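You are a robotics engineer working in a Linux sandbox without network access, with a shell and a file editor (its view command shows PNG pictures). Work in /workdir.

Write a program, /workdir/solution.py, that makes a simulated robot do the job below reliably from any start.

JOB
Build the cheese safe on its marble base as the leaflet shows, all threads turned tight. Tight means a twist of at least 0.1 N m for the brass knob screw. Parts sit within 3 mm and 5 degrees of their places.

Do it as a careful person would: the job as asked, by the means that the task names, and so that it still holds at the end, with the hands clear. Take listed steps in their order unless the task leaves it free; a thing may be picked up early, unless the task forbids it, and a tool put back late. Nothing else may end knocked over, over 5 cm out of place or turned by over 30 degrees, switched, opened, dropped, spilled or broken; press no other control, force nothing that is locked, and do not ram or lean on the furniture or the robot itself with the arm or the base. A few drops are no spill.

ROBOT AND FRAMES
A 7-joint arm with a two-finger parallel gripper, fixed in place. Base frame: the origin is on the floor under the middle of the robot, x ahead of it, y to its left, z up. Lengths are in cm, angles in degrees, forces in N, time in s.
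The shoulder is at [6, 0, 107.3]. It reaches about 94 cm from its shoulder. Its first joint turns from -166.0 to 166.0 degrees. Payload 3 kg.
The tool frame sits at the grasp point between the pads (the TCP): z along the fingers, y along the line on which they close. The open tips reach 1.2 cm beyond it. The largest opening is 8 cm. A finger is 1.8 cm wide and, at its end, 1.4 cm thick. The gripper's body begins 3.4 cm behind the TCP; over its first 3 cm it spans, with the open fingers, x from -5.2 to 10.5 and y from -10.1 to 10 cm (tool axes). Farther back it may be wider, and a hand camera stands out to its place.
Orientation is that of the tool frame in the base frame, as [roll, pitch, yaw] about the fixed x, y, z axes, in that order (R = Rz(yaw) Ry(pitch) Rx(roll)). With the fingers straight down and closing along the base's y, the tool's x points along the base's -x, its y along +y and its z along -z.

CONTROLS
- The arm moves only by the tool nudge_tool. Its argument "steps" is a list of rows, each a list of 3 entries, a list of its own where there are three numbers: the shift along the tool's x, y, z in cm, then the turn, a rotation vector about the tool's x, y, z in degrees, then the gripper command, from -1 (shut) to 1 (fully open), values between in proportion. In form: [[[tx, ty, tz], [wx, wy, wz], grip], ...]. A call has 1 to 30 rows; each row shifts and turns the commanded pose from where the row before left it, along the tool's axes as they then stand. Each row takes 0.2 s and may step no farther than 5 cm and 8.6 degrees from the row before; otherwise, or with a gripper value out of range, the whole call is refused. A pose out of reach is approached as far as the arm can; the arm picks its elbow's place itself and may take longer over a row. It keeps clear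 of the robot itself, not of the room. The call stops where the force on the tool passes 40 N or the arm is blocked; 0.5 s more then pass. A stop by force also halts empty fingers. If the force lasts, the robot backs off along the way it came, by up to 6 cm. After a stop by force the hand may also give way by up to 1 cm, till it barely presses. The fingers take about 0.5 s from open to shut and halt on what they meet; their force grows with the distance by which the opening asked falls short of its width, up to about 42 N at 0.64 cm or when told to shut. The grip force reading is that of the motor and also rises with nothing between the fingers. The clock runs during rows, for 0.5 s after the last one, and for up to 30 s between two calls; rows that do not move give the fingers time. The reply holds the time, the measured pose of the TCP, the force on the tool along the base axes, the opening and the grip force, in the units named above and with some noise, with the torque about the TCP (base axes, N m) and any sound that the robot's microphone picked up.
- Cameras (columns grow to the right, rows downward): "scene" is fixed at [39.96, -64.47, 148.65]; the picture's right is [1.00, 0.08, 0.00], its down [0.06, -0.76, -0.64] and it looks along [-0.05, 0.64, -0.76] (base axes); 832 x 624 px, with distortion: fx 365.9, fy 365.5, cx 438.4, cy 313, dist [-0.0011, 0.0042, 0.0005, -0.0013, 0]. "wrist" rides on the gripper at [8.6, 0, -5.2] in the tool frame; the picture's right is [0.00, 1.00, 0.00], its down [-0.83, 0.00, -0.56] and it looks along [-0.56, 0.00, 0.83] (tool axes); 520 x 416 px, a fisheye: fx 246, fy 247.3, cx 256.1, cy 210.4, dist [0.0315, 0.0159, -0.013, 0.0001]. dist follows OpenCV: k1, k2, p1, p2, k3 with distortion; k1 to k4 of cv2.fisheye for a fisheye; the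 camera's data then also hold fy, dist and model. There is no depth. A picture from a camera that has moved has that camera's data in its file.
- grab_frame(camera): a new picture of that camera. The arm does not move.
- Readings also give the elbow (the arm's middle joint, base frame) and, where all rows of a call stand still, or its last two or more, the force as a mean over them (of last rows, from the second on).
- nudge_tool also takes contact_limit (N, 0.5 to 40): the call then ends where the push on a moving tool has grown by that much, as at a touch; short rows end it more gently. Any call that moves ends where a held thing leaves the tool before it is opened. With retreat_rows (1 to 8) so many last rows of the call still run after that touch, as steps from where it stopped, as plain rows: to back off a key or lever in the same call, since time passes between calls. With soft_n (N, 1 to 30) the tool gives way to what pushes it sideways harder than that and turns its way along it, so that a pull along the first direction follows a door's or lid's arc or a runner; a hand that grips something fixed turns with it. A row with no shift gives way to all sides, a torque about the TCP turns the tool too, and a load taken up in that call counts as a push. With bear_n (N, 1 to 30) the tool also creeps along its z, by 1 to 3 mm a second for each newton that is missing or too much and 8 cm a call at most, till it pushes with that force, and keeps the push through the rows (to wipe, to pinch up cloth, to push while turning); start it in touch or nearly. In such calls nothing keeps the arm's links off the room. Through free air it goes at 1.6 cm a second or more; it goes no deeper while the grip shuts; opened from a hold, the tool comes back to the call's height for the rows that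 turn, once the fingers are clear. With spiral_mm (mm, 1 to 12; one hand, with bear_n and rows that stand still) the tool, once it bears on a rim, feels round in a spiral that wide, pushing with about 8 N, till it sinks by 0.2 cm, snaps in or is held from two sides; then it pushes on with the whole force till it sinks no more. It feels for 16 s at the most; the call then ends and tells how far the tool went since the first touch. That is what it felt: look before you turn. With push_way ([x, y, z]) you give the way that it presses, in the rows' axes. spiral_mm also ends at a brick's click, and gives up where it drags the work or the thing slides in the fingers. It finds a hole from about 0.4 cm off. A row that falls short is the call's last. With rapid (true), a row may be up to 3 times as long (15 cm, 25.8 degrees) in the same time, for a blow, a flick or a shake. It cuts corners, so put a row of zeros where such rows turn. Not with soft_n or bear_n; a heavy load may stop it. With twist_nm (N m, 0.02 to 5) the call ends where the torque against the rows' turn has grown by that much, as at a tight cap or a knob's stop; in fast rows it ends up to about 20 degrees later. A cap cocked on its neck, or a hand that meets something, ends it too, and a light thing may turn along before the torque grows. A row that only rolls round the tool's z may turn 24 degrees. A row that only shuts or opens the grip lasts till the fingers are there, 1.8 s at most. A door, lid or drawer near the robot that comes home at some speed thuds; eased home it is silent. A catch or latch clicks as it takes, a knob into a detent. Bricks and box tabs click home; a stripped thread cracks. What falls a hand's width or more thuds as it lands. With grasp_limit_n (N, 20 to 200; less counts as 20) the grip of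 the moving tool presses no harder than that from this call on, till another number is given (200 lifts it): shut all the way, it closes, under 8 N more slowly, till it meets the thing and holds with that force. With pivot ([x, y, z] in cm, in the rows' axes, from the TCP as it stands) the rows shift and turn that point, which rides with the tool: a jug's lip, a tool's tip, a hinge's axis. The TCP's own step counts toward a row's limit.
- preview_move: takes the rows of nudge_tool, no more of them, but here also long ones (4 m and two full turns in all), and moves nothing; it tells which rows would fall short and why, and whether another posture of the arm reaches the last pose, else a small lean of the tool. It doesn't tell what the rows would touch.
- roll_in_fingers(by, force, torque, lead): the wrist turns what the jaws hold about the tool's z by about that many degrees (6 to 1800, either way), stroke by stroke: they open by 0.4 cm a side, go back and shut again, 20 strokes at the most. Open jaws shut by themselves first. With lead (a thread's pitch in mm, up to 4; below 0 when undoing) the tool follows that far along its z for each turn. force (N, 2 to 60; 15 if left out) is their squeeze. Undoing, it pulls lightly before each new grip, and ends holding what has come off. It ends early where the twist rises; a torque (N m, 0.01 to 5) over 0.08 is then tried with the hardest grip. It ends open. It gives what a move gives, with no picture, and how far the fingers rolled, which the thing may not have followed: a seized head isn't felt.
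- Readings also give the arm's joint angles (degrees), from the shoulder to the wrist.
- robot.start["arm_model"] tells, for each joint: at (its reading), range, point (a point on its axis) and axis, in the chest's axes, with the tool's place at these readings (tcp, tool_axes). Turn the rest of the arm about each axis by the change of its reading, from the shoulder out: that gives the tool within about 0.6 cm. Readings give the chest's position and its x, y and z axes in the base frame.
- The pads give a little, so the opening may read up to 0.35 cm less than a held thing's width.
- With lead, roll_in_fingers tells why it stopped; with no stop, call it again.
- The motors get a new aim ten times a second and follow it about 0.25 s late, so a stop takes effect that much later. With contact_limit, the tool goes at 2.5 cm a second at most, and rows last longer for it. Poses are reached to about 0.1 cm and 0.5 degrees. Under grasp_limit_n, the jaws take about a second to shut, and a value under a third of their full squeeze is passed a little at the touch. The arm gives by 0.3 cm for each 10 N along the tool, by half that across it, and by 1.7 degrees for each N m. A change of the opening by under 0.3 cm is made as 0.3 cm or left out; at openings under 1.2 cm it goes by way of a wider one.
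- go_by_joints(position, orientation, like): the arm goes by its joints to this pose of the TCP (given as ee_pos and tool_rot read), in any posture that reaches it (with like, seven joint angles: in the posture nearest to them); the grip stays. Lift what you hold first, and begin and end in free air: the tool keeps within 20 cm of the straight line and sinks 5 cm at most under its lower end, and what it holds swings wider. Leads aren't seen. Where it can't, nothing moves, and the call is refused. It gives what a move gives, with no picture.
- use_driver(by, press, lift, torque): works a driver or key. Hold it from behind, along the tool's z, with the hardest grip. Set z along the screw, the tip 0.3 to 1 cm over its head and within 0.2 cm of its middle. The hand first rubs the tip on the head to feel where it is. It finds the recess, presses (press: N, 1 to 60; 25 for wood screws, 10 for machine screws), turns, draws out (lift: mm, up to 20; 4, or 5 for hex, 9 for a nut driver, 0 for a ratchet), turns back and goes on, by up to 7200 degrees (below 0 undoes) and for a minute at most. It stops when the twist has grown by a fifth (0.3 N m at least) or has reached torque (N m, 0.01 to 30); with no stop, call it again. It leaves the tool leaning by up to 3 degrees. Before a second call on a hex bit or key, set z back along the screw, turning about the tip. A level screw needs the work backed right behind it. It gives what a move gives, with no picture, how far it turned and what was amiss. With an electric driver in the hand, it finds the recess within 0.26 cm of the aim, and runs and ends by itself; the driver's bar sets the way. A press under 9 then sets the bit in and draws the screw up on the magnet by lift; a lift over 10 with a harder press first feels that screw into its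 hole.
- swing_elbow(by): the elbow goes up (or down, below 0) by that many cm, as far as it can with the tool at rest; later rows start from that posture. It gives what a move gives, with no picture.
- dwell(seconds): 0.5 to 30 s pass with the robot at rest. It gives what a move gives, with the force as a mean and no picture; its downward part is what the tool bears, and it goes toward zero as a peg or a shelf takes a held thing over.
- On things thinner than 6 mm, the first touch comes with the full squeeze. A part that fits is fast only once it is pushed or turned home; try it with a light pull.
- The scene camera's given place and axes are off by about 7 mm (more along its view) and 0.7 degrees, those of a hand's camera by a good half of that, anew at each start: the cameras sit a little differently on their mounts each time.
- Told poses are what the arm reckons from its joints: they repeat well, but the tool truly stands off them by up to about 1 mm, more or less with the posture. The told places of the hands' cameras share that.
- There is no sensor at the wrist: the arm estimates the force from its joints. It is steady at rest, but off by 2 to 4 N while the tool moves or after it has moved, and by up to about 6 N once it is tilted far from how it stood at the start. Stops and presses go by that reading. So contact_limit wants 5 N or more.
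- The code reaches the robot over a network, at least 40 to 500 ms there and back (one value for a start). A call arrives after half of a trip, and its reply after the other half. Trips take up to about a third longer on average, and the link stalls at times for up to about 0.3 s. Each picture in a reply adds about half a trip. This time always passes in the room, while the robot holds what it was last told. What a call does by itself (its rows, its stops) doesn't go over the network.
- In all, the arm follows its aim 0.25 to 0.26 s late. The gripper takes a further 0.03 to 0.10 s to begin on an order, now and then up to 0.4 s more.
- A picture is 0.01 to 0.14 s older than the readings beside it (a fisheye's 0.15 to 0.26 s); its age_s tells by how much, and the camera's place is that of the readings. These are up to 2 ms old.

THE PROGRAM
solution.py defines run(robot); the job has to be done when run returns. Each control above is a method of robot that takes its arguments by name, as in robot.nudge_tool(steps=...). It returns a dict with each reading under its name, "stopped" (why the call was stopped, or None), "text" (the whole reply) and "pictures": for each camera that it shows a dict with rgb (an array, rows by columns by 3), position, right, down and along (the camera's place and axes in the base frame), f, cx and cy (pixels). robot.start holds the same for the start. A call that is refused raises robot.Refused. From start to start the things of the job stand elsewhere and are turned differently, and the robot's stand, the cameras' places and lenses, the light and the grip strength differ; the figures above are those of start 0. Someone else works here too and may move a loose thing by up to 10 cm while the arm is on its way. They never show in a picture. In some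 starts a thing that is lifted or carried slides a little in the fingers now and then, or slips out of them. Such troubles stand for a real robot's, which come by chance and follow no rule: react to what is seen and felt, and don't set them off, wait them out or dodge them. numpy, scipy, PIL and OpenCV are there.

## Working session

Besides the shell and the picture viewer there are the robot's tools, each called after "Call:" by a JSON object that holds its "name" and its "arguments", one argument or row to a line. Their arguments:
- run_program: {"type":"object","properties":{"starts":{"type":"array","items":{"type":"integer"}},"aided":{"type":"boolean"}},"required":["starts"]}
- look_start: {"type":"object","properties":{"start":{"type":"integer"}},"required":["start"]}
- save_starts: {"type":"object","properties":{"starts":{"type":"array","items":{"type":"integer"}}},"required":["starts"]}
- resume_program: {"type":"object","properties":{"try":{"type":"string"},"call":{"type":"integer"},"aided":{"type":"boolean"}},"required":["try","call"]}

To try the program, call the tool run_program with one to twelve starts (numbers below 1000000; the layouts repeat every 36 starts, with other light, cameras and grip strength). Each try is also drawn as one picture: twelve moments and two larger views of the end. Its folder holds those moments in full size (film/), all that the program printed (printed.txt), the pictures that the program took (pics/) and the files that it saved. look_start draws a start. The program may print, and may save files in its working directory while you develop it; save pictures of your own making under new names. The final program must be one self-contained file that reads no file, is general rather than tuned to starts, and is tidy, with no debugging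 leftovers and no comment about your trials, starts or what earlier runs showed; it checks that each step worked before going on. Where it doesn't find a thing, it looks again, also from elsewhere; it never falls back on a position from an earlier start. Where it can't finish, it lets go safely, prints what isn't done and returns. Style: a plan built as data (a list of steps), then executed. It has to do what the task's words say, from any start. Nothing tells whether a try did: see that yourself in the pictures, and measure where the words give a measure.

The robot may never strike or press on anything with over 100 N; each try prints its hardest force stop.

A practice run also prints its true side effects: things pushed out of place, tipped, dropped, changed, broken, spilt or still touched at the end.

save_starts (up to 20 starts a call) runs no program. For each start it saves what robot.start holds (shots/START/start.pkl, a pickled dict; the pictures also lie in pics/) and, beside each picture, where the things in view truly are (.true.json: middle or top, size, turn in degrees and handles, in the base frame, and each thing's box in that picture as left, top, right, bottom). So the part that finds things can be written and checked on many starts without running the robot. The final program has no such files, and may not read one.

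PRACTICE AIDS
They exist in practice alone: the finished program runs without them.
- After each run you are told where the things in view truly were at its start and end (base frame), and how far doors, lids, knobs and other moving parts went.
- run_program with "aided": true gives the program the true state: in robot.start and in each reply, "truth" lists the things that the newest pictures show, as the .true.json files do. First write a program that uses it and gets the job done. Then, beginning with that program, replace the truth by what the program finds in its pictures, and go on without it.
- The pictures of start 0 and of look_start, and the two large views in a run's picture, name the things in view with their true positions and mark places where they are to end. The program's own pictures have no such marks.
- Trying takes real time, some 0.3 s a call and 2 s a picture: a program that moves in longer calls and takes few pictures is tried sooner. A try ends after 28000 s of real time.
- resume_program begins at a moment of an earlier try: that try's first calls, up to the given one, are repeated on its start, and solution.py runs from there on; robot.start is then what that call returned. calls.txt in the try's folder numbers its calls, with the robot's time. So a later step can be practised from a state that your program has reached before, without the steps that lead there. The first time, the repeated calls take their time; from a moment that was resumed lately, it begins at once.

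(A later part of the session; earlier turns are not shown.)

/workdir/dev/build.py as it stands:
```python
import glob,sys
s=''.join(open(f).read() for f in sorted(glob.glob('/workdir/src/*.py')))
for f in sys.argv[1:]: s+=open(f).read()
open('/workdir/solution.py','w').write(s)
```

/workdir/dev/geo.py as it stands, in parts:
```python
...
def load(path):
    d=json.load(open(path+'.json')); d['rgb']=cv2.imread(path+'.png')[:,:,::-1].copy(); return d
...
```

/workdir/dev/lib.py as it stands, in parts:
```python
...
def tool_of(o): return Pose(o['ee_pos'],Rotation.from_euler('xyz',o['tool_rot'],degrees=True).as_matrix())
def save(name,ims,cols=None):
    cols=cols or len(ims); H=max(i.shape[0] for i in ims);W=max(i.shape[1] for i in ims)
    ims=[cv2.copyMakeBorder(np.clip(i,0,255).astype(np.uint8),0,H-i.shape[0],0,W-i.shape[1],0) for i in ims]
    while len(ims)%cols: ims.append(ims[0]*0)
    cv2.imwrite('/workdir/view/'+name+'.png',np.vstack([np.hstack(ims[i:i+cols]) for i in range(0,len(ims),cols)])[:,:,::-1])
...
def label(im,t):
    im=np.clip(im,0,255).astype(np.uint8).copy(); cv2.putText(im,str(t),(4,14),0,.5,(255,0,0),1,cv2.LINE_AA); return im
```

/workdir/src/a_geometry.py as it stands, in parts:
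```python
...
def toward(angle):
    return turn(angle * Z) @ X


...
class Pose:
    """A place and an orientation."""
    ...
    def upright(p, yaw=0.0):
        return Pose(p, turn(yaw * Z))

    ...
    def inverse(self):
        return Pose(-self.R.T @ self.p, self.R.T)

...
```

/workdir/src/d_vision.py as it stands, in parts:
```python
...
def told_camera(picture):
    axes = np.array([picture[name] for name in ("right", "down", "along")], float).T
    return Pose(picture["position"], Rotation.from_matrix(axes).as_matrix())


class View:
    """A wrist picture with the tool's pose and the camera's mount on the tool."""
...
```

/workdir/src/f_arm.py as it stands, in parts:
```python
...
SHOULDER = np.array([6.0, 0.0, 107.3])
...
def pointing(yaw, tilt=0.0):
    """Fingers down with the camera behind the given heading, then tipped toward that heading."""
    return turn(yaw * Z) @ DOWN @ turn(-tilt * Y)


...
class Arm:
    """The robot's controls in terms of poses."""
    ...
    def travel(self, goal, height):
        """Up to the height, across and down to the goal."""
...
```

```bash
cd /workdir && tail -n +7 runs/019_start0/trace.txt | cut -c1-260 | grep -v "^view"
```

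```text
  . 889.1 [67.11, -41.18, 97.45] [179.9, 0.0, 145.1] [0.51 0.85 0.29] [-0.07, 0.16, 0.28] 8.0 0.0 
driver [-0.02  0.01 -0.06 -0.25 -0.12  0.  ] 0.6118721461187214
[0.   2.99 0.44] [-0.95 -0.12  0.  ]
  . 890.8 [67.11, -41.18, 97.45] [179.9, 0.0, 145.1] [0.46 0.85 0.34] [-0.04, 0.15, 0.26] 5.01 0.2 
  . 892.9 [69.01, -42.41, 97.11] [180.0, -1.0, 145.1] [-0.64  1.42 -1.14] [-0.38, 0.13, 0.17] 5.01 0.1 
  . 895.3 [68.97, -42.45, 92.11] [180.0, -1.0, 145.1] [-0.44  1.36 -1.4 ] [-0.03, -0.1, 0.13] 5.01 0.1 
  . 896.8 [68.97, -42.45, 92.12] [180.0, -1.0, 145.0] [-0.41  1.43 -1.34] [-0.02, -0.12, 0.13] 3.15 41.9 
held [-0.03  0.01  0.01 -0.03 -0.14  0.  ] 0.38202247191011235 [ 0.04 -0.09 17.67]
  . 900.1 [69.02, -42.43, 97.04] [180.0, -1.0, 145.0] [-0.05  0.98 -1.68] [-0.06, 0.02, 0.08] 3.15 42.3 
held [-0.03 -0.02  0.01  0.13 -0.28  0.  ] 0.3595505617977528 [ 0.02 -0.14 17.66]
  . 906.9 [62.01, -5.47, 109.96] [179.9, -0.2, -179.8] [ 0.91  0.54 -1.03] [-0.11, 0.14, 0.18] 3.15 42.2 
  . 907.8 [62.01, -5.47, 109.96] [179.9, -0.2, -179.8] [ 0.93  0.57 -0.95] [-0.1, 0.15, 0.19] 3.15 41.2 
held [-0.02 -0.01  0.01 -0.04  0.31  0.  ] 0.38202247191011235 [ 0.04 -0.02 17.65]
  . 909.4 [62.02, -5.48, 109.66] [179.9, -0.2, -179.8] [ 0.45  1.2  -1.  ] [-0.11, 0.12, 0.09] 3.15 41.8 
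  . 937.2 [61.94, -5.46, 108.58] [179.9, 0.6, 161.2] [-0.3  0.4 -0.6] [0.03, 0.0, 0.13] 3.15 42.1 the twist has grown turned: 40.0 stopped: the twist has grown
   T {'name': 'brass knob screw', 'centre': [62.0, -5.5, 90.5], 'yaw': 165.0, 'tilt': 0, 'foot_top_z': [89.7, 91.4]}
[ 0.06 -0.05 -0.06]
  . 939.2 [61.96, -5.49, 109.49] [179.9, 0.6, 161.2] [ 0.39 -0.07 -2.09] [0.02, 0.13, -0.02] 3.15 42.5 
held [ 0.01 -0.01  0.    0.08  0.18  0.  ] 0.39325842696629215 [ 0.02  0.02 17.65]
  . 942.3 [62.02, -5.46, 109.6] [-180.0, 0.0, 179.7] [ 0.28  0.89 -0.73] [-0.06, 0.09, 0.05] 3.15 42.3 
  . 958.2 [62.19, -5.52, 108.57] [179.6, 0.0, -150.6] [-0.6  0.2 -0.2] [-0.11, 0.06, 0.19] 3.15 41.7 the twist has grown turned: 43.0 stopped: the twist has grown
   T {'name': 'brass knob screw', 'centre': [62.0, -5.5, 90.5], 'yaw': 123.0, 'tilt': 0, 'foot_top_z': [89.7, 91.4]}
[ 0.09  0.04 -0.07]
  . 960.2 [62.11, -5.53, 109.56] [179.6, 0.1, -150.6] [-0.68  0.83 -1.52] [0.04, -0.05, -0.03] 3.15 42.0 
held [ 0.   -0.01  0.01 -0.13 -0.04  0.  ] 0.39325842696629215 [ 0.07  0.   17.64]
  . 963.7 [62.1, -5.48, 109.6] [-179.9, -0.1, 179.8] [ 0.37  0.92 -1.64] [-0.04, 0.21, 0.05] 3.15 42.1 
  . 983.3 [62.36, -5.59, 108.56] [179.8, -0.8, 176.3] [ 0.6  1.  -0.7] [-0.14, -0.07, 0.22] 3.15 42.2 the twist has grown turned: 26.0 stopped: the twist has grown
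   T {'name': 'brass knob screw', 'centre': [62.0, -5.5, 90.5], 'yaw': 90.0, 'tilt': 0, 'foot_top_z': [89.7, 91.4]}
[ 0.03 -0.05 -0.07]
  . 985.3 [62.32, -5.58, 109.51] [179.9, -0.6, 176.3] [ 0.22  0.4  -2.86] [0.01, 0.05, -0.02] 3.15 41.4 
held [ 0.   -0.    0.    0.    0.15  0.  ] 0.4318181818181818 [ 0.07  0.05 17.63]
  . 992.2 [68.94, -42.59, 96.62] [179.9, -0.8, 145.1] [-0.59  0.72 -0.01] [0.01, 0.14, 0.31] 3.15 41.8 
  . 993.1 [68.94, -42.59, 96.63] [179.9, -0.8, 145.1] [-0.61  0.7   0.02] [0.03, 0.13, 0.31] 3.15 41.8 
  . 997.8 [68.97, -42.64, 92.1] [179.9, -0.9, 145.1] [-1.46  0.23  4.56] [0.15, 0.08, 0.27] 3.15 42.1 
[ 0.08 -0.06  0.03]
  . 999.8 [68.96, -42.63, 92.11] [179.9, -0.8, 145.1] [-0.83 -0.19 -0.13] [0.05, -0.03, 0.28] 5.04 0.1 
  . 1002.5 [68.97, -42.59, 97.79] [179.9, -0.8, 145.1] [ 0.43  0.28 -0.92] [0.12, 0.02, 0.02] 5.04 0.0 
   T {'name': 'cross screwdriver', 'centre': [68.5, -42.3, 84.8], 'yaw': 139.0, 'tilt': 86, 'foot_top_z': [74.5, 95.1], 'handles': [[68.9, -42.6, 90.5]]}
   T {'name': 'screwdriver holder', 'centre': [66.2, -40.6, 76.2], 'yaw': -125.0, 'tilt': 0, 'foot_top_z': [74.0, 78.5]}
```

```bash
cd /workdir
cat > dev/x11.py <<'EOF'
def run(robot):
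    arm=Arm(robot); out=[]
    def shot():
        r=robot.grab_frame(camera='wrist'); out.append((r['pictures']['wrist'],arm.tool.p,arm.reply['tool_rot'],r['truth'],arm.reply['clock']))
    shot()
    for r,z,tilt,azs in ((48,108,-8,(55,75,95)),(68,106,-15,(85,65,45,25,5,-15)),(48,108,-8,(-25,-5,15,35))):
        for az in azs:
            arm.travel(Pose(SHOULDER*(1,1,0)+r*toward(az)+z*Z,pointing(az,tilt)),104); shot()
    pickle.dump((robot.start,out),open('survey.pkl','wb'))
EOF
python3 dev/build.py dev/xlib.py dev/x11.py
```

```text
(no output)
```

Call:
{"name": "run_program", "arguments": {
  "starts": [29,11,19,10,4,7,17,1,2,3,5,6],
  "aided": true
}}

```text
start 29: the program ran to its end; ended at 50 s after 29 calls; force stops 0; side effects: none; picture: runs/020_start29/film.png
truly, at the start (base frame, cm): marble base middle [55.0, 62.2, 82.1], turned -38.0 degrees; beech spacer sleeve middle [51.2, 35.3, 76.1], turned -146.0 degrees; round cheese shelf middle [31.1, 63.6, 75.1], turned -39.0 degrees; grooved post middle [15.5, 73.1, 80.8], turned -56.0 degrees; grooved post middle [18.9, 68.1, 80.8], turned -56.0 degrees; grooved post middle [23.9, 71.5, 80.8], turned -56.0 degrees; grooved post middle [20.5, 76.4, 80.8], turned -56.0 degrees; gauze panel middle [59.3, 36.1, 79.7], turned -44.0 degrees; gauze panel middle [62.1, 38.9, 79.7], turned -44.0 degrees; gauze panel middle [64.8, 41.8, 79.7], turned -44.0 degrees; gauze panel middle [67.6, 44.7, 79.7], turned -44.0 degrees; green safe roof middle [36.6, 83.0, 75.4], turned -140.0 degrees; white china knob middle [41.4, 49.4, 75.0], turned 153.0 degrees; brass knob screw middle [72.1, 26.2, 78.0], turned -42.0 degrees; post holder middle [19.7, 72.3, 75.1], turned -56.0 degrees
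truly, at the end (base frame, cm): marble base middle [55.0, 62.2, 82.1], turned -38.0 degrees; beech spacer sleeve middle [51.2, 35.3, 76.1], turned -146.0 degrees; round cheese shelf middle [31.1, 63.6, 75.1], turned -39.0 degrees; grooved post middle [15.5, 73.1, 80.8], turned -56.0 degrees; grooved post middle [18.9, 68.1, 80.8], turned -56.0 degrees; grooved post middle [23.9, 71.5, 80.8], turned -56.0 degrees; grooved post middle [20.5, 76.4, 80.8], turned -56.0 degrees; gauze panel middle [59.3, 36.1, 79.7], turned -44.0 degrees; gauze panel middle [62.1, 38.9, 79.7], turned -44.0 degrees; gauze panel middle [64.8, 41.8, 79.7], turned -44.0 degrees; gauze panel middle [67.6, 44.7, 79.7], turned -44.0 degrees; green safe roof middle [36.6, 83.0, 75.4], turned -140.0 degrees; white china knob middle [41.4, 49.4, 75.0], turned 153.0 degrees; brass knob screw middle [72.1, 26.2, 78.0], turned -42.0 degrees; cross screwdriver middle [76.0, 30.5, 84.8], turned -136.0 degrees; panel holder middle [63.4, 40.4, 75.3], turned -44.0 degrees

start 11: the program ran to its end; ended at 48 s after 28 calls; force stops 0; side effects: none; picture: runs/020_start11/film.png
truly, at the start (base frame, cm): marble base middle [52.1, 52.4, 82.1], turned -50.0 degrees; beech spacer sleeve middle [72.9, 57.1, 76.1], turned -143.0 degrees; round cheese shelf middle [30.2, 55.0, 75.1], turned -46.0 degrees; grooved post middle [14.2, 65.5, 80.8], turned -49.0 degrees; grooved post middle [18.1, 61.0, 80.8], turned -49.0 degrees; grooved post middle [22.6, 64.9, 80.8], turned -49.0 degrees; grooved post middle [18.7, 69.4, 80.8], turned -49.0 degrees; gauze panel middle [60.9, 31.0, 79.7], turned -41.0 degrees; gauze panel middle [63.5, 34.0, 79.7], turned -41.0 degrees; gauze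 panel middle [66.1, 37.0, 79.7], turned -41.0 degrees; gauze panel middle [68.7, 40.0, 79.7], turned -41.0 degrees; green safe roof middle [35.0, 82.5, 75.4], turned 169.0 degrees; white china knob middle [65.0, 15.5, 75.0], turned 132.0 degrees; post holder middle [18.4, 65.2, 75.1], turned -49.0 degrees
truly, at the end (base frame, cm): marble base middle [52.1, 52.4, 82.1], turned -50.0 degrees; beech spacer sleeve middle [72.9, 57.1, 76.1], turned -143.0 degrees; round cheese shelf middle [30.2, 55.0, 75.1], turned -46.0 degrees; grooved post middle [14.2, 65.5, 80.8], turned -49.0 degrees; grooved post middle [18.1, 61.0, 80.8], turned -49.0 degrees; grooved post middle [22.6, 64.9, 80.8], turned -49.0 degrees; grooved post middle [18.7, 69.4, 80.8], turned -49.0 degrees; gauze panel middle [60.9, 31.0, 79.7], turned -41.0 degrees; gauze panel middle [63.5, 34.0, 79.7], turned -41.0 degrees; gauze panel middle [66.1, 37.0, 79.7], turned -41.0 degrees; gauze panel middle [68.7, 40.0, 79.7], turned -41.0 degrees; green safe roof middle [35.0, 82.5, 75.4], turned 169.0 degrees; white china knob middle [65.0, 15.5, 75.0], turned 132.0 degrees; panel holder middle [64.8, 35.5, 75.3], turned -41.0 degrees

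start 19: the program ran to its end; ended at 53 s after 29 calls; force stops 0; side effects: none; picture: runs/020_start19/film.png
truly, at the start (base frame, cm): marble base middle [47.0, 33.5, 82.1], turned -40.0 degrees; beech spacer sleeve middle [80.7, 30.5, 76.1], turned 127.0 degrees; round cheese shelf middle [29.2, 41.0, 75.1], turned -43.0 degrees; grooved post middle [15.6, 54.6, 80.8], turned -60.0 degrees; grooved post middle [18.5, 49.4, 80.8], turned -60.0 degrees; grooved post middle [23.7, 52.4, 80.8], turned -60.0 degrees; grooved post middle [20.8, 57.6, 80.8], turned -60.0 degrees; gauze panel middle [61.5, 20.7, 79.7], turned -52.0 degrees; gauze panel middle [64.6, 23.1, 79.7], turned -52.0 degrees; gauze panel middle [67.8, 25.6, 79.7], turned -52.0 degrees; gauze panel middle [70.9, 28.1, 79.7], turned -52.0 degrees; green safe roof middle [39.6, 62.1, 75.4], turned -25.0 degrees; white china knob middle [69.5, 40.3, 75.0], turned 130.0 degrees; cross screwdriver middle [69.2, 4.0, 84.8], turned -148.0 degrees; screwdriver holder middle [67.0, 2.3, 76.2], turned -54.0 degrees; panel holder middle [66.2, 24.4, 75.3], turned -52.0 degrees
truly, at the end (base frame, cm): marble base middle [47.0, 33.5, 82.1], turned -40.0 degrees; beech spacer sleeve middle [80.7, 30.5, 76.1], turned 127.0 degrees; round cheese shelf middle [29.2, 41.0, 75.1], turned -43.0 degrees; grooved post middle [15.6, 54.6, 80.8], turned -60.0 degrees; grooved post middle [18.5, 49.4, 80.8], turned -60.0 degrees; grooved post middle [23.7, 52.4, 80.8], turned -60.0 degrees; grooved post middle [20.8, 57.6, 80.8], turned -60.0 degrees; gauze panel middle [61.5, 20.7, 79.7], turned -52.0 degrees; gauze panel middle [64.6, 23.1, 79.7], turned -52.0 degrees; gauze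 panel middle [67.8, 25.6, 79.7], turned -52.0 degrees; gauze panel middle [70.9, 28.1, 79.7], turned -52.0 degrees; green safe roof middle [39.6, 62.1, 75.4], turned -25.0 degrees; white china knob middle [69.5, 40.3, 75.0], turned 130.0 degrees; brass knob screw middle [64.6, 0.5, 78.0], turned -54.0 degrees; panel holder middle [66.2, 24.4, 75.3], turned -52.0 degrees; cross screwdriver middle [69.2, 4.0, 84.8], turned -148.0 degrees

start 10: the program ran to its end; ended at 53 s after 27 calls; force stops 0; side effects: none; picture: runs/020_start10/film.png
truly, at the start (base frame, cm): marble base middle [42.7, 42.7, 82.1], turned 129.0 degrees; beech spacer sleeve middle [49.0, 26.8, 76.1], turned -106.0 degrees; round cheese shelf middle [27.4, 53.5, 75.1], turned -41.0 degrees; grooved post middle [11.4, 64.7, 80.8], turned -50.0 degrees; grooved post middle [15.2, 60.1, 80.8], turned -50.0 degrees; grooved post middle [19.8, 64.0, 80.8], turned -50.0 degrees; grooved post middle [15.9, 68.5, 80.8], turned -50.0 degrees; gauze panel middle [60.7, 47.5, 79.7], turned -34.0 degrees; gauze panel middle [63.0, 50.8, 79.7], turned -34.0 degrees; gauze panel middle [65.2, 54.1, 79.7], turned -34.0 degrees; gauze panel middle [67.5, 57.4, 79.7], turned -34.0 degrees; green safe roof middle [34.1, 73.6, 75.4], turned -126.0 degrees; white china knob middle [59.1, 29.6, 75.0], turned -154.0 degrees; brass knob screw middle [62.1, 20.7, 78.0], turned -72.0 degrees; post holder middle [15.6, 64.3, 75.1], turned -50.0 degrees
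truly, at the end (base frame, cm): marble base middle [42.7, 42.7, 82.1], turned 129.0 degrees; beech spacer sleeve middle [49.0, 26.8, 76.1], turned -106.0 degrees; round cheese shelf middle [27.4, 53.5, 75.1], turned -41.0 degrees; grooved post middle [11.4, 64.7, 80.8], turned -50.0 degrees; grooved post middle [15.2, 60.1, 80.8], turned -50.0 degrees; grooved post middle [19.8, 64.0, 80.8], turned -50.0 degrees; grooved post middle [15.9, 68.5, 80.8], turned -50.0 degrees; gauze panel middle [60.7, 47.5, 79.7], turned -34.0 degrees; gauze panel middle [63.0, 50.8, 79.7], turned -34.0 degrees; gauze panel middle [65.2, 54.1, 79.7], turned -34.0 degrees; gauze panel middle [67.5, 57.4, 79.7], turned -34.0 degrees; green safe roof middle [34.1, 73.6, 75.4], turned -126.0 degrees; white china knob middle [59.1, 29.6, 75.0], turned -154.0 degrees; brass knob screw middle [62.1, 20.7, 78.0], turned -72.0 degrees; cross screwdriver middle [67.6, 22.5, 84.8], turned -166.0 degrees; screwdriver holder middle [65.0, 21.6, 76.2], turned -72.0 degrees

start 4: the program ran to its end; ended at 59 s after 28 calls; force stops 0; side effects: none; picture: runs/020_start4/film.png
truly, at the start (base frame, cm): marble base middle [48.5, 50.1, 82.1], turned -44.0 degrees; beech spacer sleeve middle [59.1, 30.8, 76.1], turned -25.0 degrees; round cheese shelf middle [30.1, 56.0, 75.1], turned -49.0 degrees; grooved post middle [15.1, 65.3, 80.8], turned -40.0 degrees; grooved post middle [19.7, 61.4, 80.8], turned -40.0 degrees; grooved post middle [23.5, 66.0, 80.8], turned -40.0 degrees; grooved post middle [19.0, 69.8, 80.8], turned -40.0 degrees; gauze panel middle [65.0, 38.2, 79.7], turned -40.0 degrees; gauze panel middle [67.6, 41.3, 79.7], turned -40.0 degrees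; gauze panel middle [70.2, 44.3, 79.7], turned -40.0 degrees; gauze panel middle [72.7, 47.4, 79.7], turned -40.0 degrees; green safe roof middle [35.3, 82.5, 75.4], turned 155.0 degrees; white china knob middle [81.4, 30.6, 75.0], turned 166.0 degrees; brass knob screw middle [65.1, 16.7, 78.0], turned -39.0 degrees; post holder middle [19.3, 65.6, 75.1], turned -40.0 degrees
truly, at the end (base frame, cm): marble base middle [48.5, 50.1, 82.1], turned -44.0 degrees; beech spacer sleeve middle [59.1, 30.8, 76.1], turned -25.0 degrees; round cheese shelf middle [30.1, 56.0, 75.1], turned -49.0 degrees; grooved post middle [15.1, 65.3, 80.8], turned -40.0 degrees; grooved post middle [19.7, 61.4, 80.8], turned -40.0 degrees; grooved post middle [23.5, 66.0, 80.8], turned -40.0 degrees; grooved post middle [19.0, 69.8, 80.8], turned -40.0 degrees; gauze panel middle [65.0, 38.2, 79.7], turned -40.0 degrees; gauze panel middle [67.6, 41.3, 79.7], turned -40.0 degrees; gauze panel middle [70.2, 44.3, 79.7], turned -40.0 degrees; gauze panel middle [72.7, 47.4, 79.7], turned -40.0 degrees; green safe roof middle [35.3, 82.5, 75.4], turned 155.0 degrees; white china knob middle [81.4, 30.6, 75.0], turned 166.0 degrees; brass knob screw middle [65.1, 16.7, 78.0], turned -39.0 degrees; cross screwdriver middle [68.8, 21.2, 84.8], turned -134.0 degrees; screwdriver holder middle [67.0, 19.0, 76.2], turned -39.0 degrees

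start 7: the program ran to its end; ended at 52 s after 28 calls; force stops 0; side effects: none; picture: runs/020_start7/film.png
truly, at the start (base frame, cm): marble base middle [48.7, 55.9, 82.1], turned -45.0 degrees; beech spacer sleeve middle [44.1, 41.5, 76.1], turned 161.0 degrees; round cheese shelf middle [25.8, 59.9, 75.1], turned -52.0 degrees; grooved post middle [13.6, 71.9, 80.8], turned -33.0 degrees; grooved post middle [18.6, 68.6, 80.8], turned -33.0 degrees; grooved post middle [21.9, 73.6, 80.8], turned -33.0 degrees; grooved post middle [16.9, 76.9, 80.8], turned -33.0 degrees; gauze panel middle [61.9, 42.9, 79.7], turned -51.0 degrees; gauze panel middle [65.0, 45.4, 79.7], turned -51.0 degrees; gauze panel middle [68.1, 48.0, 79.7], turned -51.0 degrees; gauze panel middle [71.2, 50.5, 79.7], turned -51.0 degrees; green safe roof middle [35.6, 82.2, 75.4], turned -152.0 degrees; white china knob middle [54.9, 31.2, 75.0], turned 171.0 degrees; brass knob screw middle [72.7, 33.2, 78.0], turned -50.0 degrees; cross screwdriver middle [77.1, 36.9, 84.8], turned -144.0 degrees; screwdriver holder middle [75.0, 35.1, 76.2], turned -50.0 degrees
truly, at the end (base frame, cm): marble base middle [48.7, 55.9, 82.1], turned -45.0 degrees; beech spacer sleeve middle [44.1, 41.5, 76.1], turned 161.0 degrees; round cheese shelf middle [25.8, 59.9, 75.1], turned -52.0 degrees; grooved post middle [13.6, 71.9, 80.8], turned -33.0 degrees; grooved post middle [18.6, 68.6, 80.8], turned -33.0 degrees; grooved post middle [21.9, 73.6, 80.8], turned -33.0 degrees; grooved post middle [16.9, 76.9, 80.8], turned -33.0 degrees; gauze panel middle [61.9, 42.9, 79.7], turned -51.0 degrees; gauze panel middle [65.0, 45.4, 79.7], turned -51.0 degrees;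 gauze panel middle [68.1, 48.0, 79.7], turned -51.0 degrees; gauze panel middle [71.2, 50.5, 79.7], turned -51.0 degrees; green safe roof middle [35.6, 82.2, 75.4], turned -152.0 degrees; white china knob middle [54.9, 31.2, 75.0], turned 171.0 degrees; brass knob screw middle [72.7, 33.2, 78.0], turned -50.0 degrees; cross screwdriver middle [77.1, 36.9, 84.8], turned -144.0 degrees; panel holder middle [66.6, 46.7, 75.3], turned -51.0 degrees

start 17: the program ran to its end; ended at 55 s after 28 calls; force stops 0; side effects: none; picture: runs/020_start17/film.png
truly, at the start (base frame, cm): marble base middle [49.6, 42.5, 82.1], turned -36.0 degrees; beech spacer sleeve middle [62.1, 53.6, 76.1], turned 179.0 degrees; round cheese shelf middle [29.5, 47.9, 75.1], turned -41.0 degrees; grooved post middle [14.6, 60.2, 80.8], turned -61.0 degrees; grooved post middle [17.5, 54.9, 80.8], turned -61.0 degrees; grooved post middle [22.8, 57.9, 80.8], turned -61.0 degrees; grooved post middle [19.9, 63.1, 80.8], turned -61.0 degrees; gauze panel middle [67.9, 31.0, 79.7], turned -47.0 degrees; gauze panel middle [70.8, 33.7, 79.7], turned -47.0 degrees; gauze panel middle [73.7, 36.4, 79.7], turned -47.0 degrees; gauze panel middle [76.7, 39.1, 79.7], turned -47.0 degrees; green safe roof middle [34.9, 69.4, 75.4], turned 50.0 degrees; white china knob middle [39.4, 32.1, 75.0], turned 93.0 degrees; brass knob screw middle [66.1, 9.3, 78.0], turned -45.0 degrees; post holder middle [18.7, 59.0, 75.1], turned -61.0 degrees
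truly, at the end (base frame, cm): marble base middle [49.6, 42.5, 82.1], turned -36.0 degrees; beech spacer sleeve middle [62.1, 53.6, 76.1], turned 179.0 degrees; round cheese shelf middle [29.5, 47.9, 75.1], turned -41.0 degrees; grooved post middle [14.6, 60.2, 80.8], turned -61.0 degrees; grooved post middle [17.5, 54.9, 80.8], turned -61.0 degrees; grooved post middle [22.8, 57.9, 80.8], turned -61.0 degrees; grooved post middle [19.9, 63.1, 80.8], turned -61.0 degrees; gauze panel middle [67.9, 31.0, 79.7], turned -47.0 degrees; gauze panel middle [70.8, 33.7, 79.7], turned -47.0 degrees; gauze panel middle [73.7, 36.4, 79.7], turned -47.0 degrees; gauze panel middle [76.7, 39.1, 79.7], turned -47.0 degrees; green safe roof middle [34.9, 69.4, 75.4], turned 50.0 degrees; white china knob middle [39.4, 32.1, 75.0], turned 93.0 degrees; brass knob screw middle [66.1, 9.3, 78.0], turned -45.0 degrees; cross screwdriver middle [70.2, 13.4, 84.8], turned -139.0 degrees; screwdriver holder middle [68.2, 11.4, 76.2], turned -45.0 degrees

start 1: the program ran to its end; ended at 48 s after 27 calls; force stops 0; side effects: none; picture: runs/020_start1/film.png
truly, at the start (base frame, cm): marble base middle [47.3, 50.0, 82.1], turned -41.0 degrees; beech spacer sleeve middle [35.5, 41.4, 76.1], turned 82.0 degrees; round cheese shelf middle [25.7, 55.0, 75.1], turned 157.0 degrees; grooved post middle [10.1, 66.6, 80.8], turned -59.0 degrees; grooved post middle [13.2, 61.5, 80.8], turned -59.0 degrees; grooved post middle [18.3, 64.6, 80.8], turned -59.0 degrees; grooved post middle [15.2, 69.8, 80.8], turned -59.0 degrees; gauze panel middle [62.4, 34.5, 79.7], turned -33.0 degrees; gauze panel middle [64.6, 37.9, 79.7], turned -33.0 degrees; gauze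 panel middle [66.7, 41.3, 79.7], turned -33.0 degrees; gauze panel middle [68.9, 44.6, 79.7], turned -33.0 degrees; green safe roof middle [34.9, 72.6, 75.4], turned 138.0 degrees; white china knob middle [53.5, 20.8, 75.0], turned 151.0 degrees; panel holder middle [65.7, 39.6, 75.3], turned -33.0 degrees; cross screwdriver middle [76.5, 28.6, 84.8], turned -105.0 degrees; screwdriver holder middle [76.1, 25.9, 76.2], turned -11.0 degrees
truly, at the end (base frame, cm): marble base middle [47.3, 50.0, 82.1], turned -41.0 degrees; beech spacer sleeve middle [35.5, 41.4, 76.1], turned 82.0 degrees; round cheese shelf middle [25.7, 55.0, 75.1], turned 157.0 degrees; grooved post middle [10.1, 66.6, 80.8], turned -59.0 degrees; grooved post middle [13.2, 61.5, 80.8], turned -59.0 degrees; grooved post middle [18.3, 64.6, 80.8], turned -59.0 degrees; grooved post middle [15.2, 69.8, 80.8], turned -59.0 degrees; gauze panel middle [62.4, 34.5, 79.7], turned -33.0 degrees; gauze panel middle [64.6, 37.9, 79.7], turned -33.0 degrees; gauze panel middle [66.7, 41.3, 79.7], turned -33.0 degrees; gauze panel middle [68.9, 44.6, 79.7], turned -33.0 degrees; green safe roof middle [34.9, 72.6, 75.4], turned 138.0 degrees; white china knob middle [53.5, 20.8, 75.0], turned 151.0 degrees; cross screwdriver middle [76.5, 28.6, 84.8], turned -105.0 degrees; panel holder middle [65.7, 39.6, 75.3], turned -33.0 degrees; screwdriver holder middle [76.1, 25.9, 76.2], turned -11.0 degrees

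start 2: the program ran to its end; ended at 49 s after 28 calls; force stops 0; side effects: none; picture: runs/020_start2/film.png
truly, at the start (base frame, cm): marble base middle [46.0, 51.3, 82.1], turned -137.0 degrees; beech spacer sleeve middle [32.7, 32.9, 76.1], turned -39.0 degrees; round cheese shelf middle [20.6, 58.2, 75.1], turned -69.0 degrees; grooved post middle [5.0, 67.6, 80.8], turned -37.0 degrees; grooved post middle [9.8, 64.0, 80.8], turned -37.0 degrees; grooved post middle [13.4, 68.8, 80.8], turned -37.0 degrees; grooved post middle [8.7, 72.4, 80.8], turned -37.0 degrees; gauze panel middle [56.3, 32.6, 79.7], turned -43.0 degrees; gauze panel middle [59.0, 35.5, 79.7], turned -43.0 degrees; gauze panel middle [61.8, 38.4, 79.7], turned -43.0 degrees; gauze panel middle [64.5, 41.3, 79.7], turned -43.0 degrees; green safe roof middle [34.2, 72.3, 75.4], turned -46.0 degrees; white china knob middle [68.9, 49.1, 75.0], turned -135.0 degrees; panel holder middle [60.4, 37.0, 75.3], turned -43.0 degrees; cross screwdriver middle [74.9, 27.1, 84.8], turned -152.0 degrees; screwdriver holder middle [72.6, 25.6, 76.2], turned -58.0 degrees
truly, at the end (base frame, cm): marble base middle [46.0, 51.3, 82.1], turned -137.0 degrees; beech spacer sleeve middle [32.7, 32.9, 76.1], turned -39.0 degrees; round cheese shelf middle [20.6, 58.2, 75.1], turned -69.0 degrees; grooved post middle [5.0, 67.6, 80.8], turned -37.0 degrees; grooved post middle [9.8, 64.0, 80.8], turned -37.0 degrees; grooved post middle [13.4, 68.8, 80.8], turned -37.0 degrees; grooved post middle [8.7, 72.4, 80.8], turned -37.0 degrees; gauze panel middle [56.3, 32.6, 79.7], turned -43.0 degrees; gauze panel middle [59.0, 35.5, 79.7], turned -43.0 degrees; gauze panel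 middle [61.8, 38.4, 79.7], turned -43.0 degrees; gauze panel middle [64.5, 41.3, 79.7], turned -43.0 degrees; green safe roof middle [34.2, 72.3, 75.4], turned -46.0 degrees; white china knob middle [68.9, 49.1, 75.0], turned -135.0 degrees; cross screwdriver middle [74.9, 27.1, 84.8], turned -152.0 degrees; panel holder middle [60.4, 37.0, 75.3], turned -43.0 degrees; screwdriver holder middle [72.6, 25.6, 76.2], turned -58.0 degrees

start 3: the program ran to its end; ended at 56 s after 28 calls; force stops 0; side effects: none; picture: runs/020_start3/film.png
truly, at the start (base frame, cm): marble base middle [48.4, 55.5, 82.1], turned -49.0 degrees; beech spacer sleeve middle [58.8, 27.5, 76.1], turned 140.0 degrees; round cheese shelf middle [24.0, 59.2, 75.1], turned -46.0 degrees; grooved post middle [11.9, 72.0, 80.8], turned -59.0 degrees; grooved post middle [15.1, 66.8, 80.8], turned -59.0 degrees; grooved post middle [20.2, 70.0, 80.8], turned -59.0 degrees; grooved post middle [17.1, 75.1, 80.8], turned -59.0 degrees; gauze panel middle [59.9, 37.2, 79.7], turned -38.0 degrees; gauze panel middle [62.4, 40.4, 79.7], turned -38.0 degrees; gauze panel middle [64.9, 43.5, 79.7], turned -38.0 degrees; gauze panel middle [67.4, 46.6, 79.7], turned -38.0 degrees; green safe roof middle [30.6, 84.3, 75.4], turned -55.0 degrees; white china knob middle [44.5, 37.1, 75.0], turned -168.0 degrees; cross screwdriver middle [75.3, 29.9, 84.8], turned -135.0 degrees; screwdriver holder middle [73.6, 27.8, 76.2], turned -41.0 degrees; panel holder middle [63.6, 41.9, 75.3], turned -38.0 degrees
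truly, at the end (base frame, cm): marble base middle [48.4, 55.5, 82.1], turned -49.0 degrees; beech spacer sleeve middle [58.8, 27.5, 76.1], turned 140.0 degrees; round cheese shelf middle [24.0, 59.2, 75.1], turned -46.0 degrees; grooved post middle [11.9, 72.0, 80.8], turned -59.0 degrees; grooved post middle [15.1, 66.8, 80.8], turned -59.0 degrees; grooved post middle [20.2, 70.0, 80.8], turned -59.0 degrees; grooved post middle [17.1, 75.1, 80.8], turned -59.0 degrees; gauze panel middle [59.9, 37.2, 79.7], turned -38.0 degrees; gauze panel middle [62.4, 40.4, 79.7], turned -38.0 degrees; gauze panel middle [64.9, 43.5, 79.7], turned -38.0 degrees; gauze panel middle [67.4, 46.6, 79.7], turned -38.0 degrees; green safe roof middle [30.6, 84.3, 75.4], turned -55.0 degrees; white china knob middle [44.5, 37.1, 75.0], turned -168.0 degrees; cross screwdriver middle [75.3, 29.9, 84.8], turned -135.0 degrees; panel holder middle [63.6, 41.9, 75.3], turned -38.0 degrees; screwdriver holder middle [73.6, 27.8, 76.2], turned -41.0 degrees

start 5: the program ran to its end; ended at 57 s after 27 calls; force stops 0; side effects: none; picture: runs/020_start5/film.png
truly, at the start (base frame, cm): marble base middle [46.7, 45.5, 82.1], turned -50.0 degrees; beech spacer sleeve middle [40.2, 31.0, 76.1], turned -106.0 degrees; round cheese shelf middle [26.6, 50.1, 75.1], turned -46.0 degrees; grooved post middle [18.1, 66.7, 80.8], turned -48.0 degrees; grooved post middle [22.1, 62.2, 80.8], turned -48.0 degrees; grooved post middle [26.6, 66.3, 80.8], turned -48.0 degrees; grooved post middle [22.5, 70.7, 80.8], turned -48.0 degrees; gauze panel middle [59.9, 31.3, 79.7], turned -46.0 degrees; gauze panel middle [62.7, 34.1, 79.7], turned -46.0 degrees; gauze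 panel middle [65.6, 36.9, 79.7], turned -46.0 degrees; gauze panel middle [68.5, 39.6, 79.7], turned -46.0 degrees; green safe roof middle [38.1, 77.9, 75.4], turned 60.0 degrees; white china knob middle [57.4, 15.5, 75.0], turned 36.0 degrees; cross screwdriver middle [72.5, 22.1, 84.8], turned -112.0 degrees; screwdriver holder middle [71.7, 19.4, 76.2], turned -18.0 degrees; panel holder middle [64.2, 35.5, 75.3], turned -46.0 degrees
truly, at the end (base frame, cm): marble base middle [46.7, 45.5, 82.1], turned -50.0 degrees; beech spacer sleeve middle [40.2, 31.0, 76.1], turned -106.0 degrees; round cheese shelf middle [26.6, 50.1, 75.1], turned -46.0 degrees; grooved post middle [18.1, 66.7, 80.8], turned -48.0 degrees; grooved post middle [22.1, 62.2, 80.8], turned -48.0 degrees; grooved post middle [26.6, 66.3, 80.8], turned -48.0 degrees; grooved post middle [22.5, 70.7, 80.8], turned -48.0 degrees; gauze panel middle [59.9, 31.3, 79.7], turned -46.0 degrees; gauze panel middle [62.7, 34.1, 79.7], turned -46.0 degrees; gauze panel middle [65.6, 36.9, 79.7], turned -46.0 degrees; gauze panel middle [68.5, 39.6, 79.7], turned -46.0 degrees; green safe roof middle [38.1, 77.9, 75.4], turned 60.0 degrees; white china knob middle [57.4, 15.5, 75.0], turned 36.0 degrees; cross screwdriver middle [72.5, 22.1, 84.8], turned -112.0 degrees; panel holder middle [64.2, 35.5, 75.3], turned -46.0 degrees; screwdriver holder middle [71.7, 19.4, 76.2], turned -18.0 degrees

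start 6: the program ran to its end; ended at 51 s after 27 calls; force stops 0; side effects: none; picture: runs/020_start6/film.png
truly, at the start (base frame, cm): marble base middle [39.6, 39.6, 82.1], turned -45.0 degrees; beech spacer sleeve middle [61.7, 34.9, 76.1], turned 30.0 degrees; round cheese shelf middle [19.8, 46.4, 75.1], turned 147.0 degrees; grooved post middle [6.8, 60.4, 80.8], turned -61.0 degrees; grooved post middle [9.8, 55.2, 80.8], turned -61.0 degrees; grooved post middle [15.0, 58.1, 80.8], turned -61.0 degrees; grooved post middle [12.1, 63.3, 80.8], turned -61.0 degrees; gauze panel middle [48.4, 21.6, 79.7], turned -43.0 degrees; gauze panel middle [51.2, 24.5, 79.7], turned -43.0 degrees; gauze panel middle [53.9, 27.4, 79.7], turned -43.0 degrees; gauze panel middle [56.6, 30.3, 79.7], turned -43.0 degrees; green safe roof middle [32.2, 72.2, 75.4], turned 39.0 degrees; white china knob middle [44.0, 12.1, 75.0], turned -91.0 degrees; brass knob screw middle [59.6, 12.6, 78.0], turned -40.0 degrees; post holder middle [10.9, 59.2, 75.1], turned -61.0 degrees; panel holder middle [52.5, 26.0, 75.3], turned -43.0 degrees
truly, at the end (base frame, cm): marble base middle [39.6, 39.6, 82.1], turned -45.0 degrees; beech spacer sleeve middle [61.7, 34.9, 76.1], turned 30.0 degrees; round cheese shelf middle [19.8, 46.4, 75.1], turned 147.0 degrees; grooved post middle [6.8, 60.4, 80.8], turned -61.0 degrees; grooved post middle [9.8, 55.2, 80.8], turned -61.0 degrees; grooved post middle [15.0, 58.1, 80.8], turned -61.0 degrees; grooved post middle [12.1, 63.3, 80.8], turned -61.0 degrees; gauze panel middle [48.4, 21.6, 79.7], turned -43.0 degrees; gauze panel middle [51.2, 24.5, 79.7], turned -43.0 degrees; gauze panel middle [53.9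, 27.4, 79.7], turned -43.0 degrees; gauze panel middle [56.6, 30.3, 79.7], turned -43.0 degrees; green safe roof middle [32.2, 72.2, 75.4], turned 39.0 degrees; white china knob middle [44.0, 12.1, 75.0], turned -91.0 degrees; brass knob screw middle [59.6, 12.6, 78.0], turned -40.0 degrees; cross screwdriver middle [63.3, 17.0, 84.8], turned -134.0 degrees; panel holder middle [52.5, 26.0, 75.3], turned -43.0 degrees
```

```bash
cd /workdir
cat > dev/sv.py <<'EOF'
exec(open('/workdir/dev/lib.py').read())
NAMES={'marble base':'base','beech spacer sleeve':'sleeve','round cheese shelf':'shelf','grooved post':'post','gauze panel':'panel','green safe roof':'roof','white china knob':'knob','brass knob screw':'screw','post holder':'stand','panel holder':'rack','screwdriver holder':'block','cross screwdriver':'driver','leaflet':'leaflet'}
STARTS=[29,11,19,10,4,7,17,1,2,3,5,6]
def survey_of(s):
    start,out=pickle.load(open(f'/workdir/runs/020_start{s}/survey.pkl','rb'))
    mount=tool_of(start).inverse()@told_camera(start['pictures']['wrist']); V=[]; T={}
    for pic,p,rot,truth,clock in out:
        V.append(View(pic,Pose(p,told_camera(pic).R@mount.R.T),8,mount))
        for t in truth:
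            if t['name'] in NAMES: T[NAMES[t['name']]]=Pose.upright([*t['centre'][:2],t['foot_top_z'][0]],t['yaw'])
    return V,T
EOF
cat > /tmp/v.py <<'EOF'
exec(open('/workdir/dev/sv.py').read())
ims=[]
for s in STARTS:
    V,T=survey_of(s); ims.append(label(V[1].image,s)); print(s,sorted(set(NAMES.values())-set(T)),end=' ')
save('a',ims,4)
EOF
python3 /tmp/v.py
```

```text
29 ['leaflet'] 11 ['leaflet'] 19 [] 10 [] 4 ['leaflet'] 7 ['leaflet'] 17 [] 1 [] 2 ['leaflet'] 3 ['leaflet'] 5 ['leaflet'] 6 [] 
```

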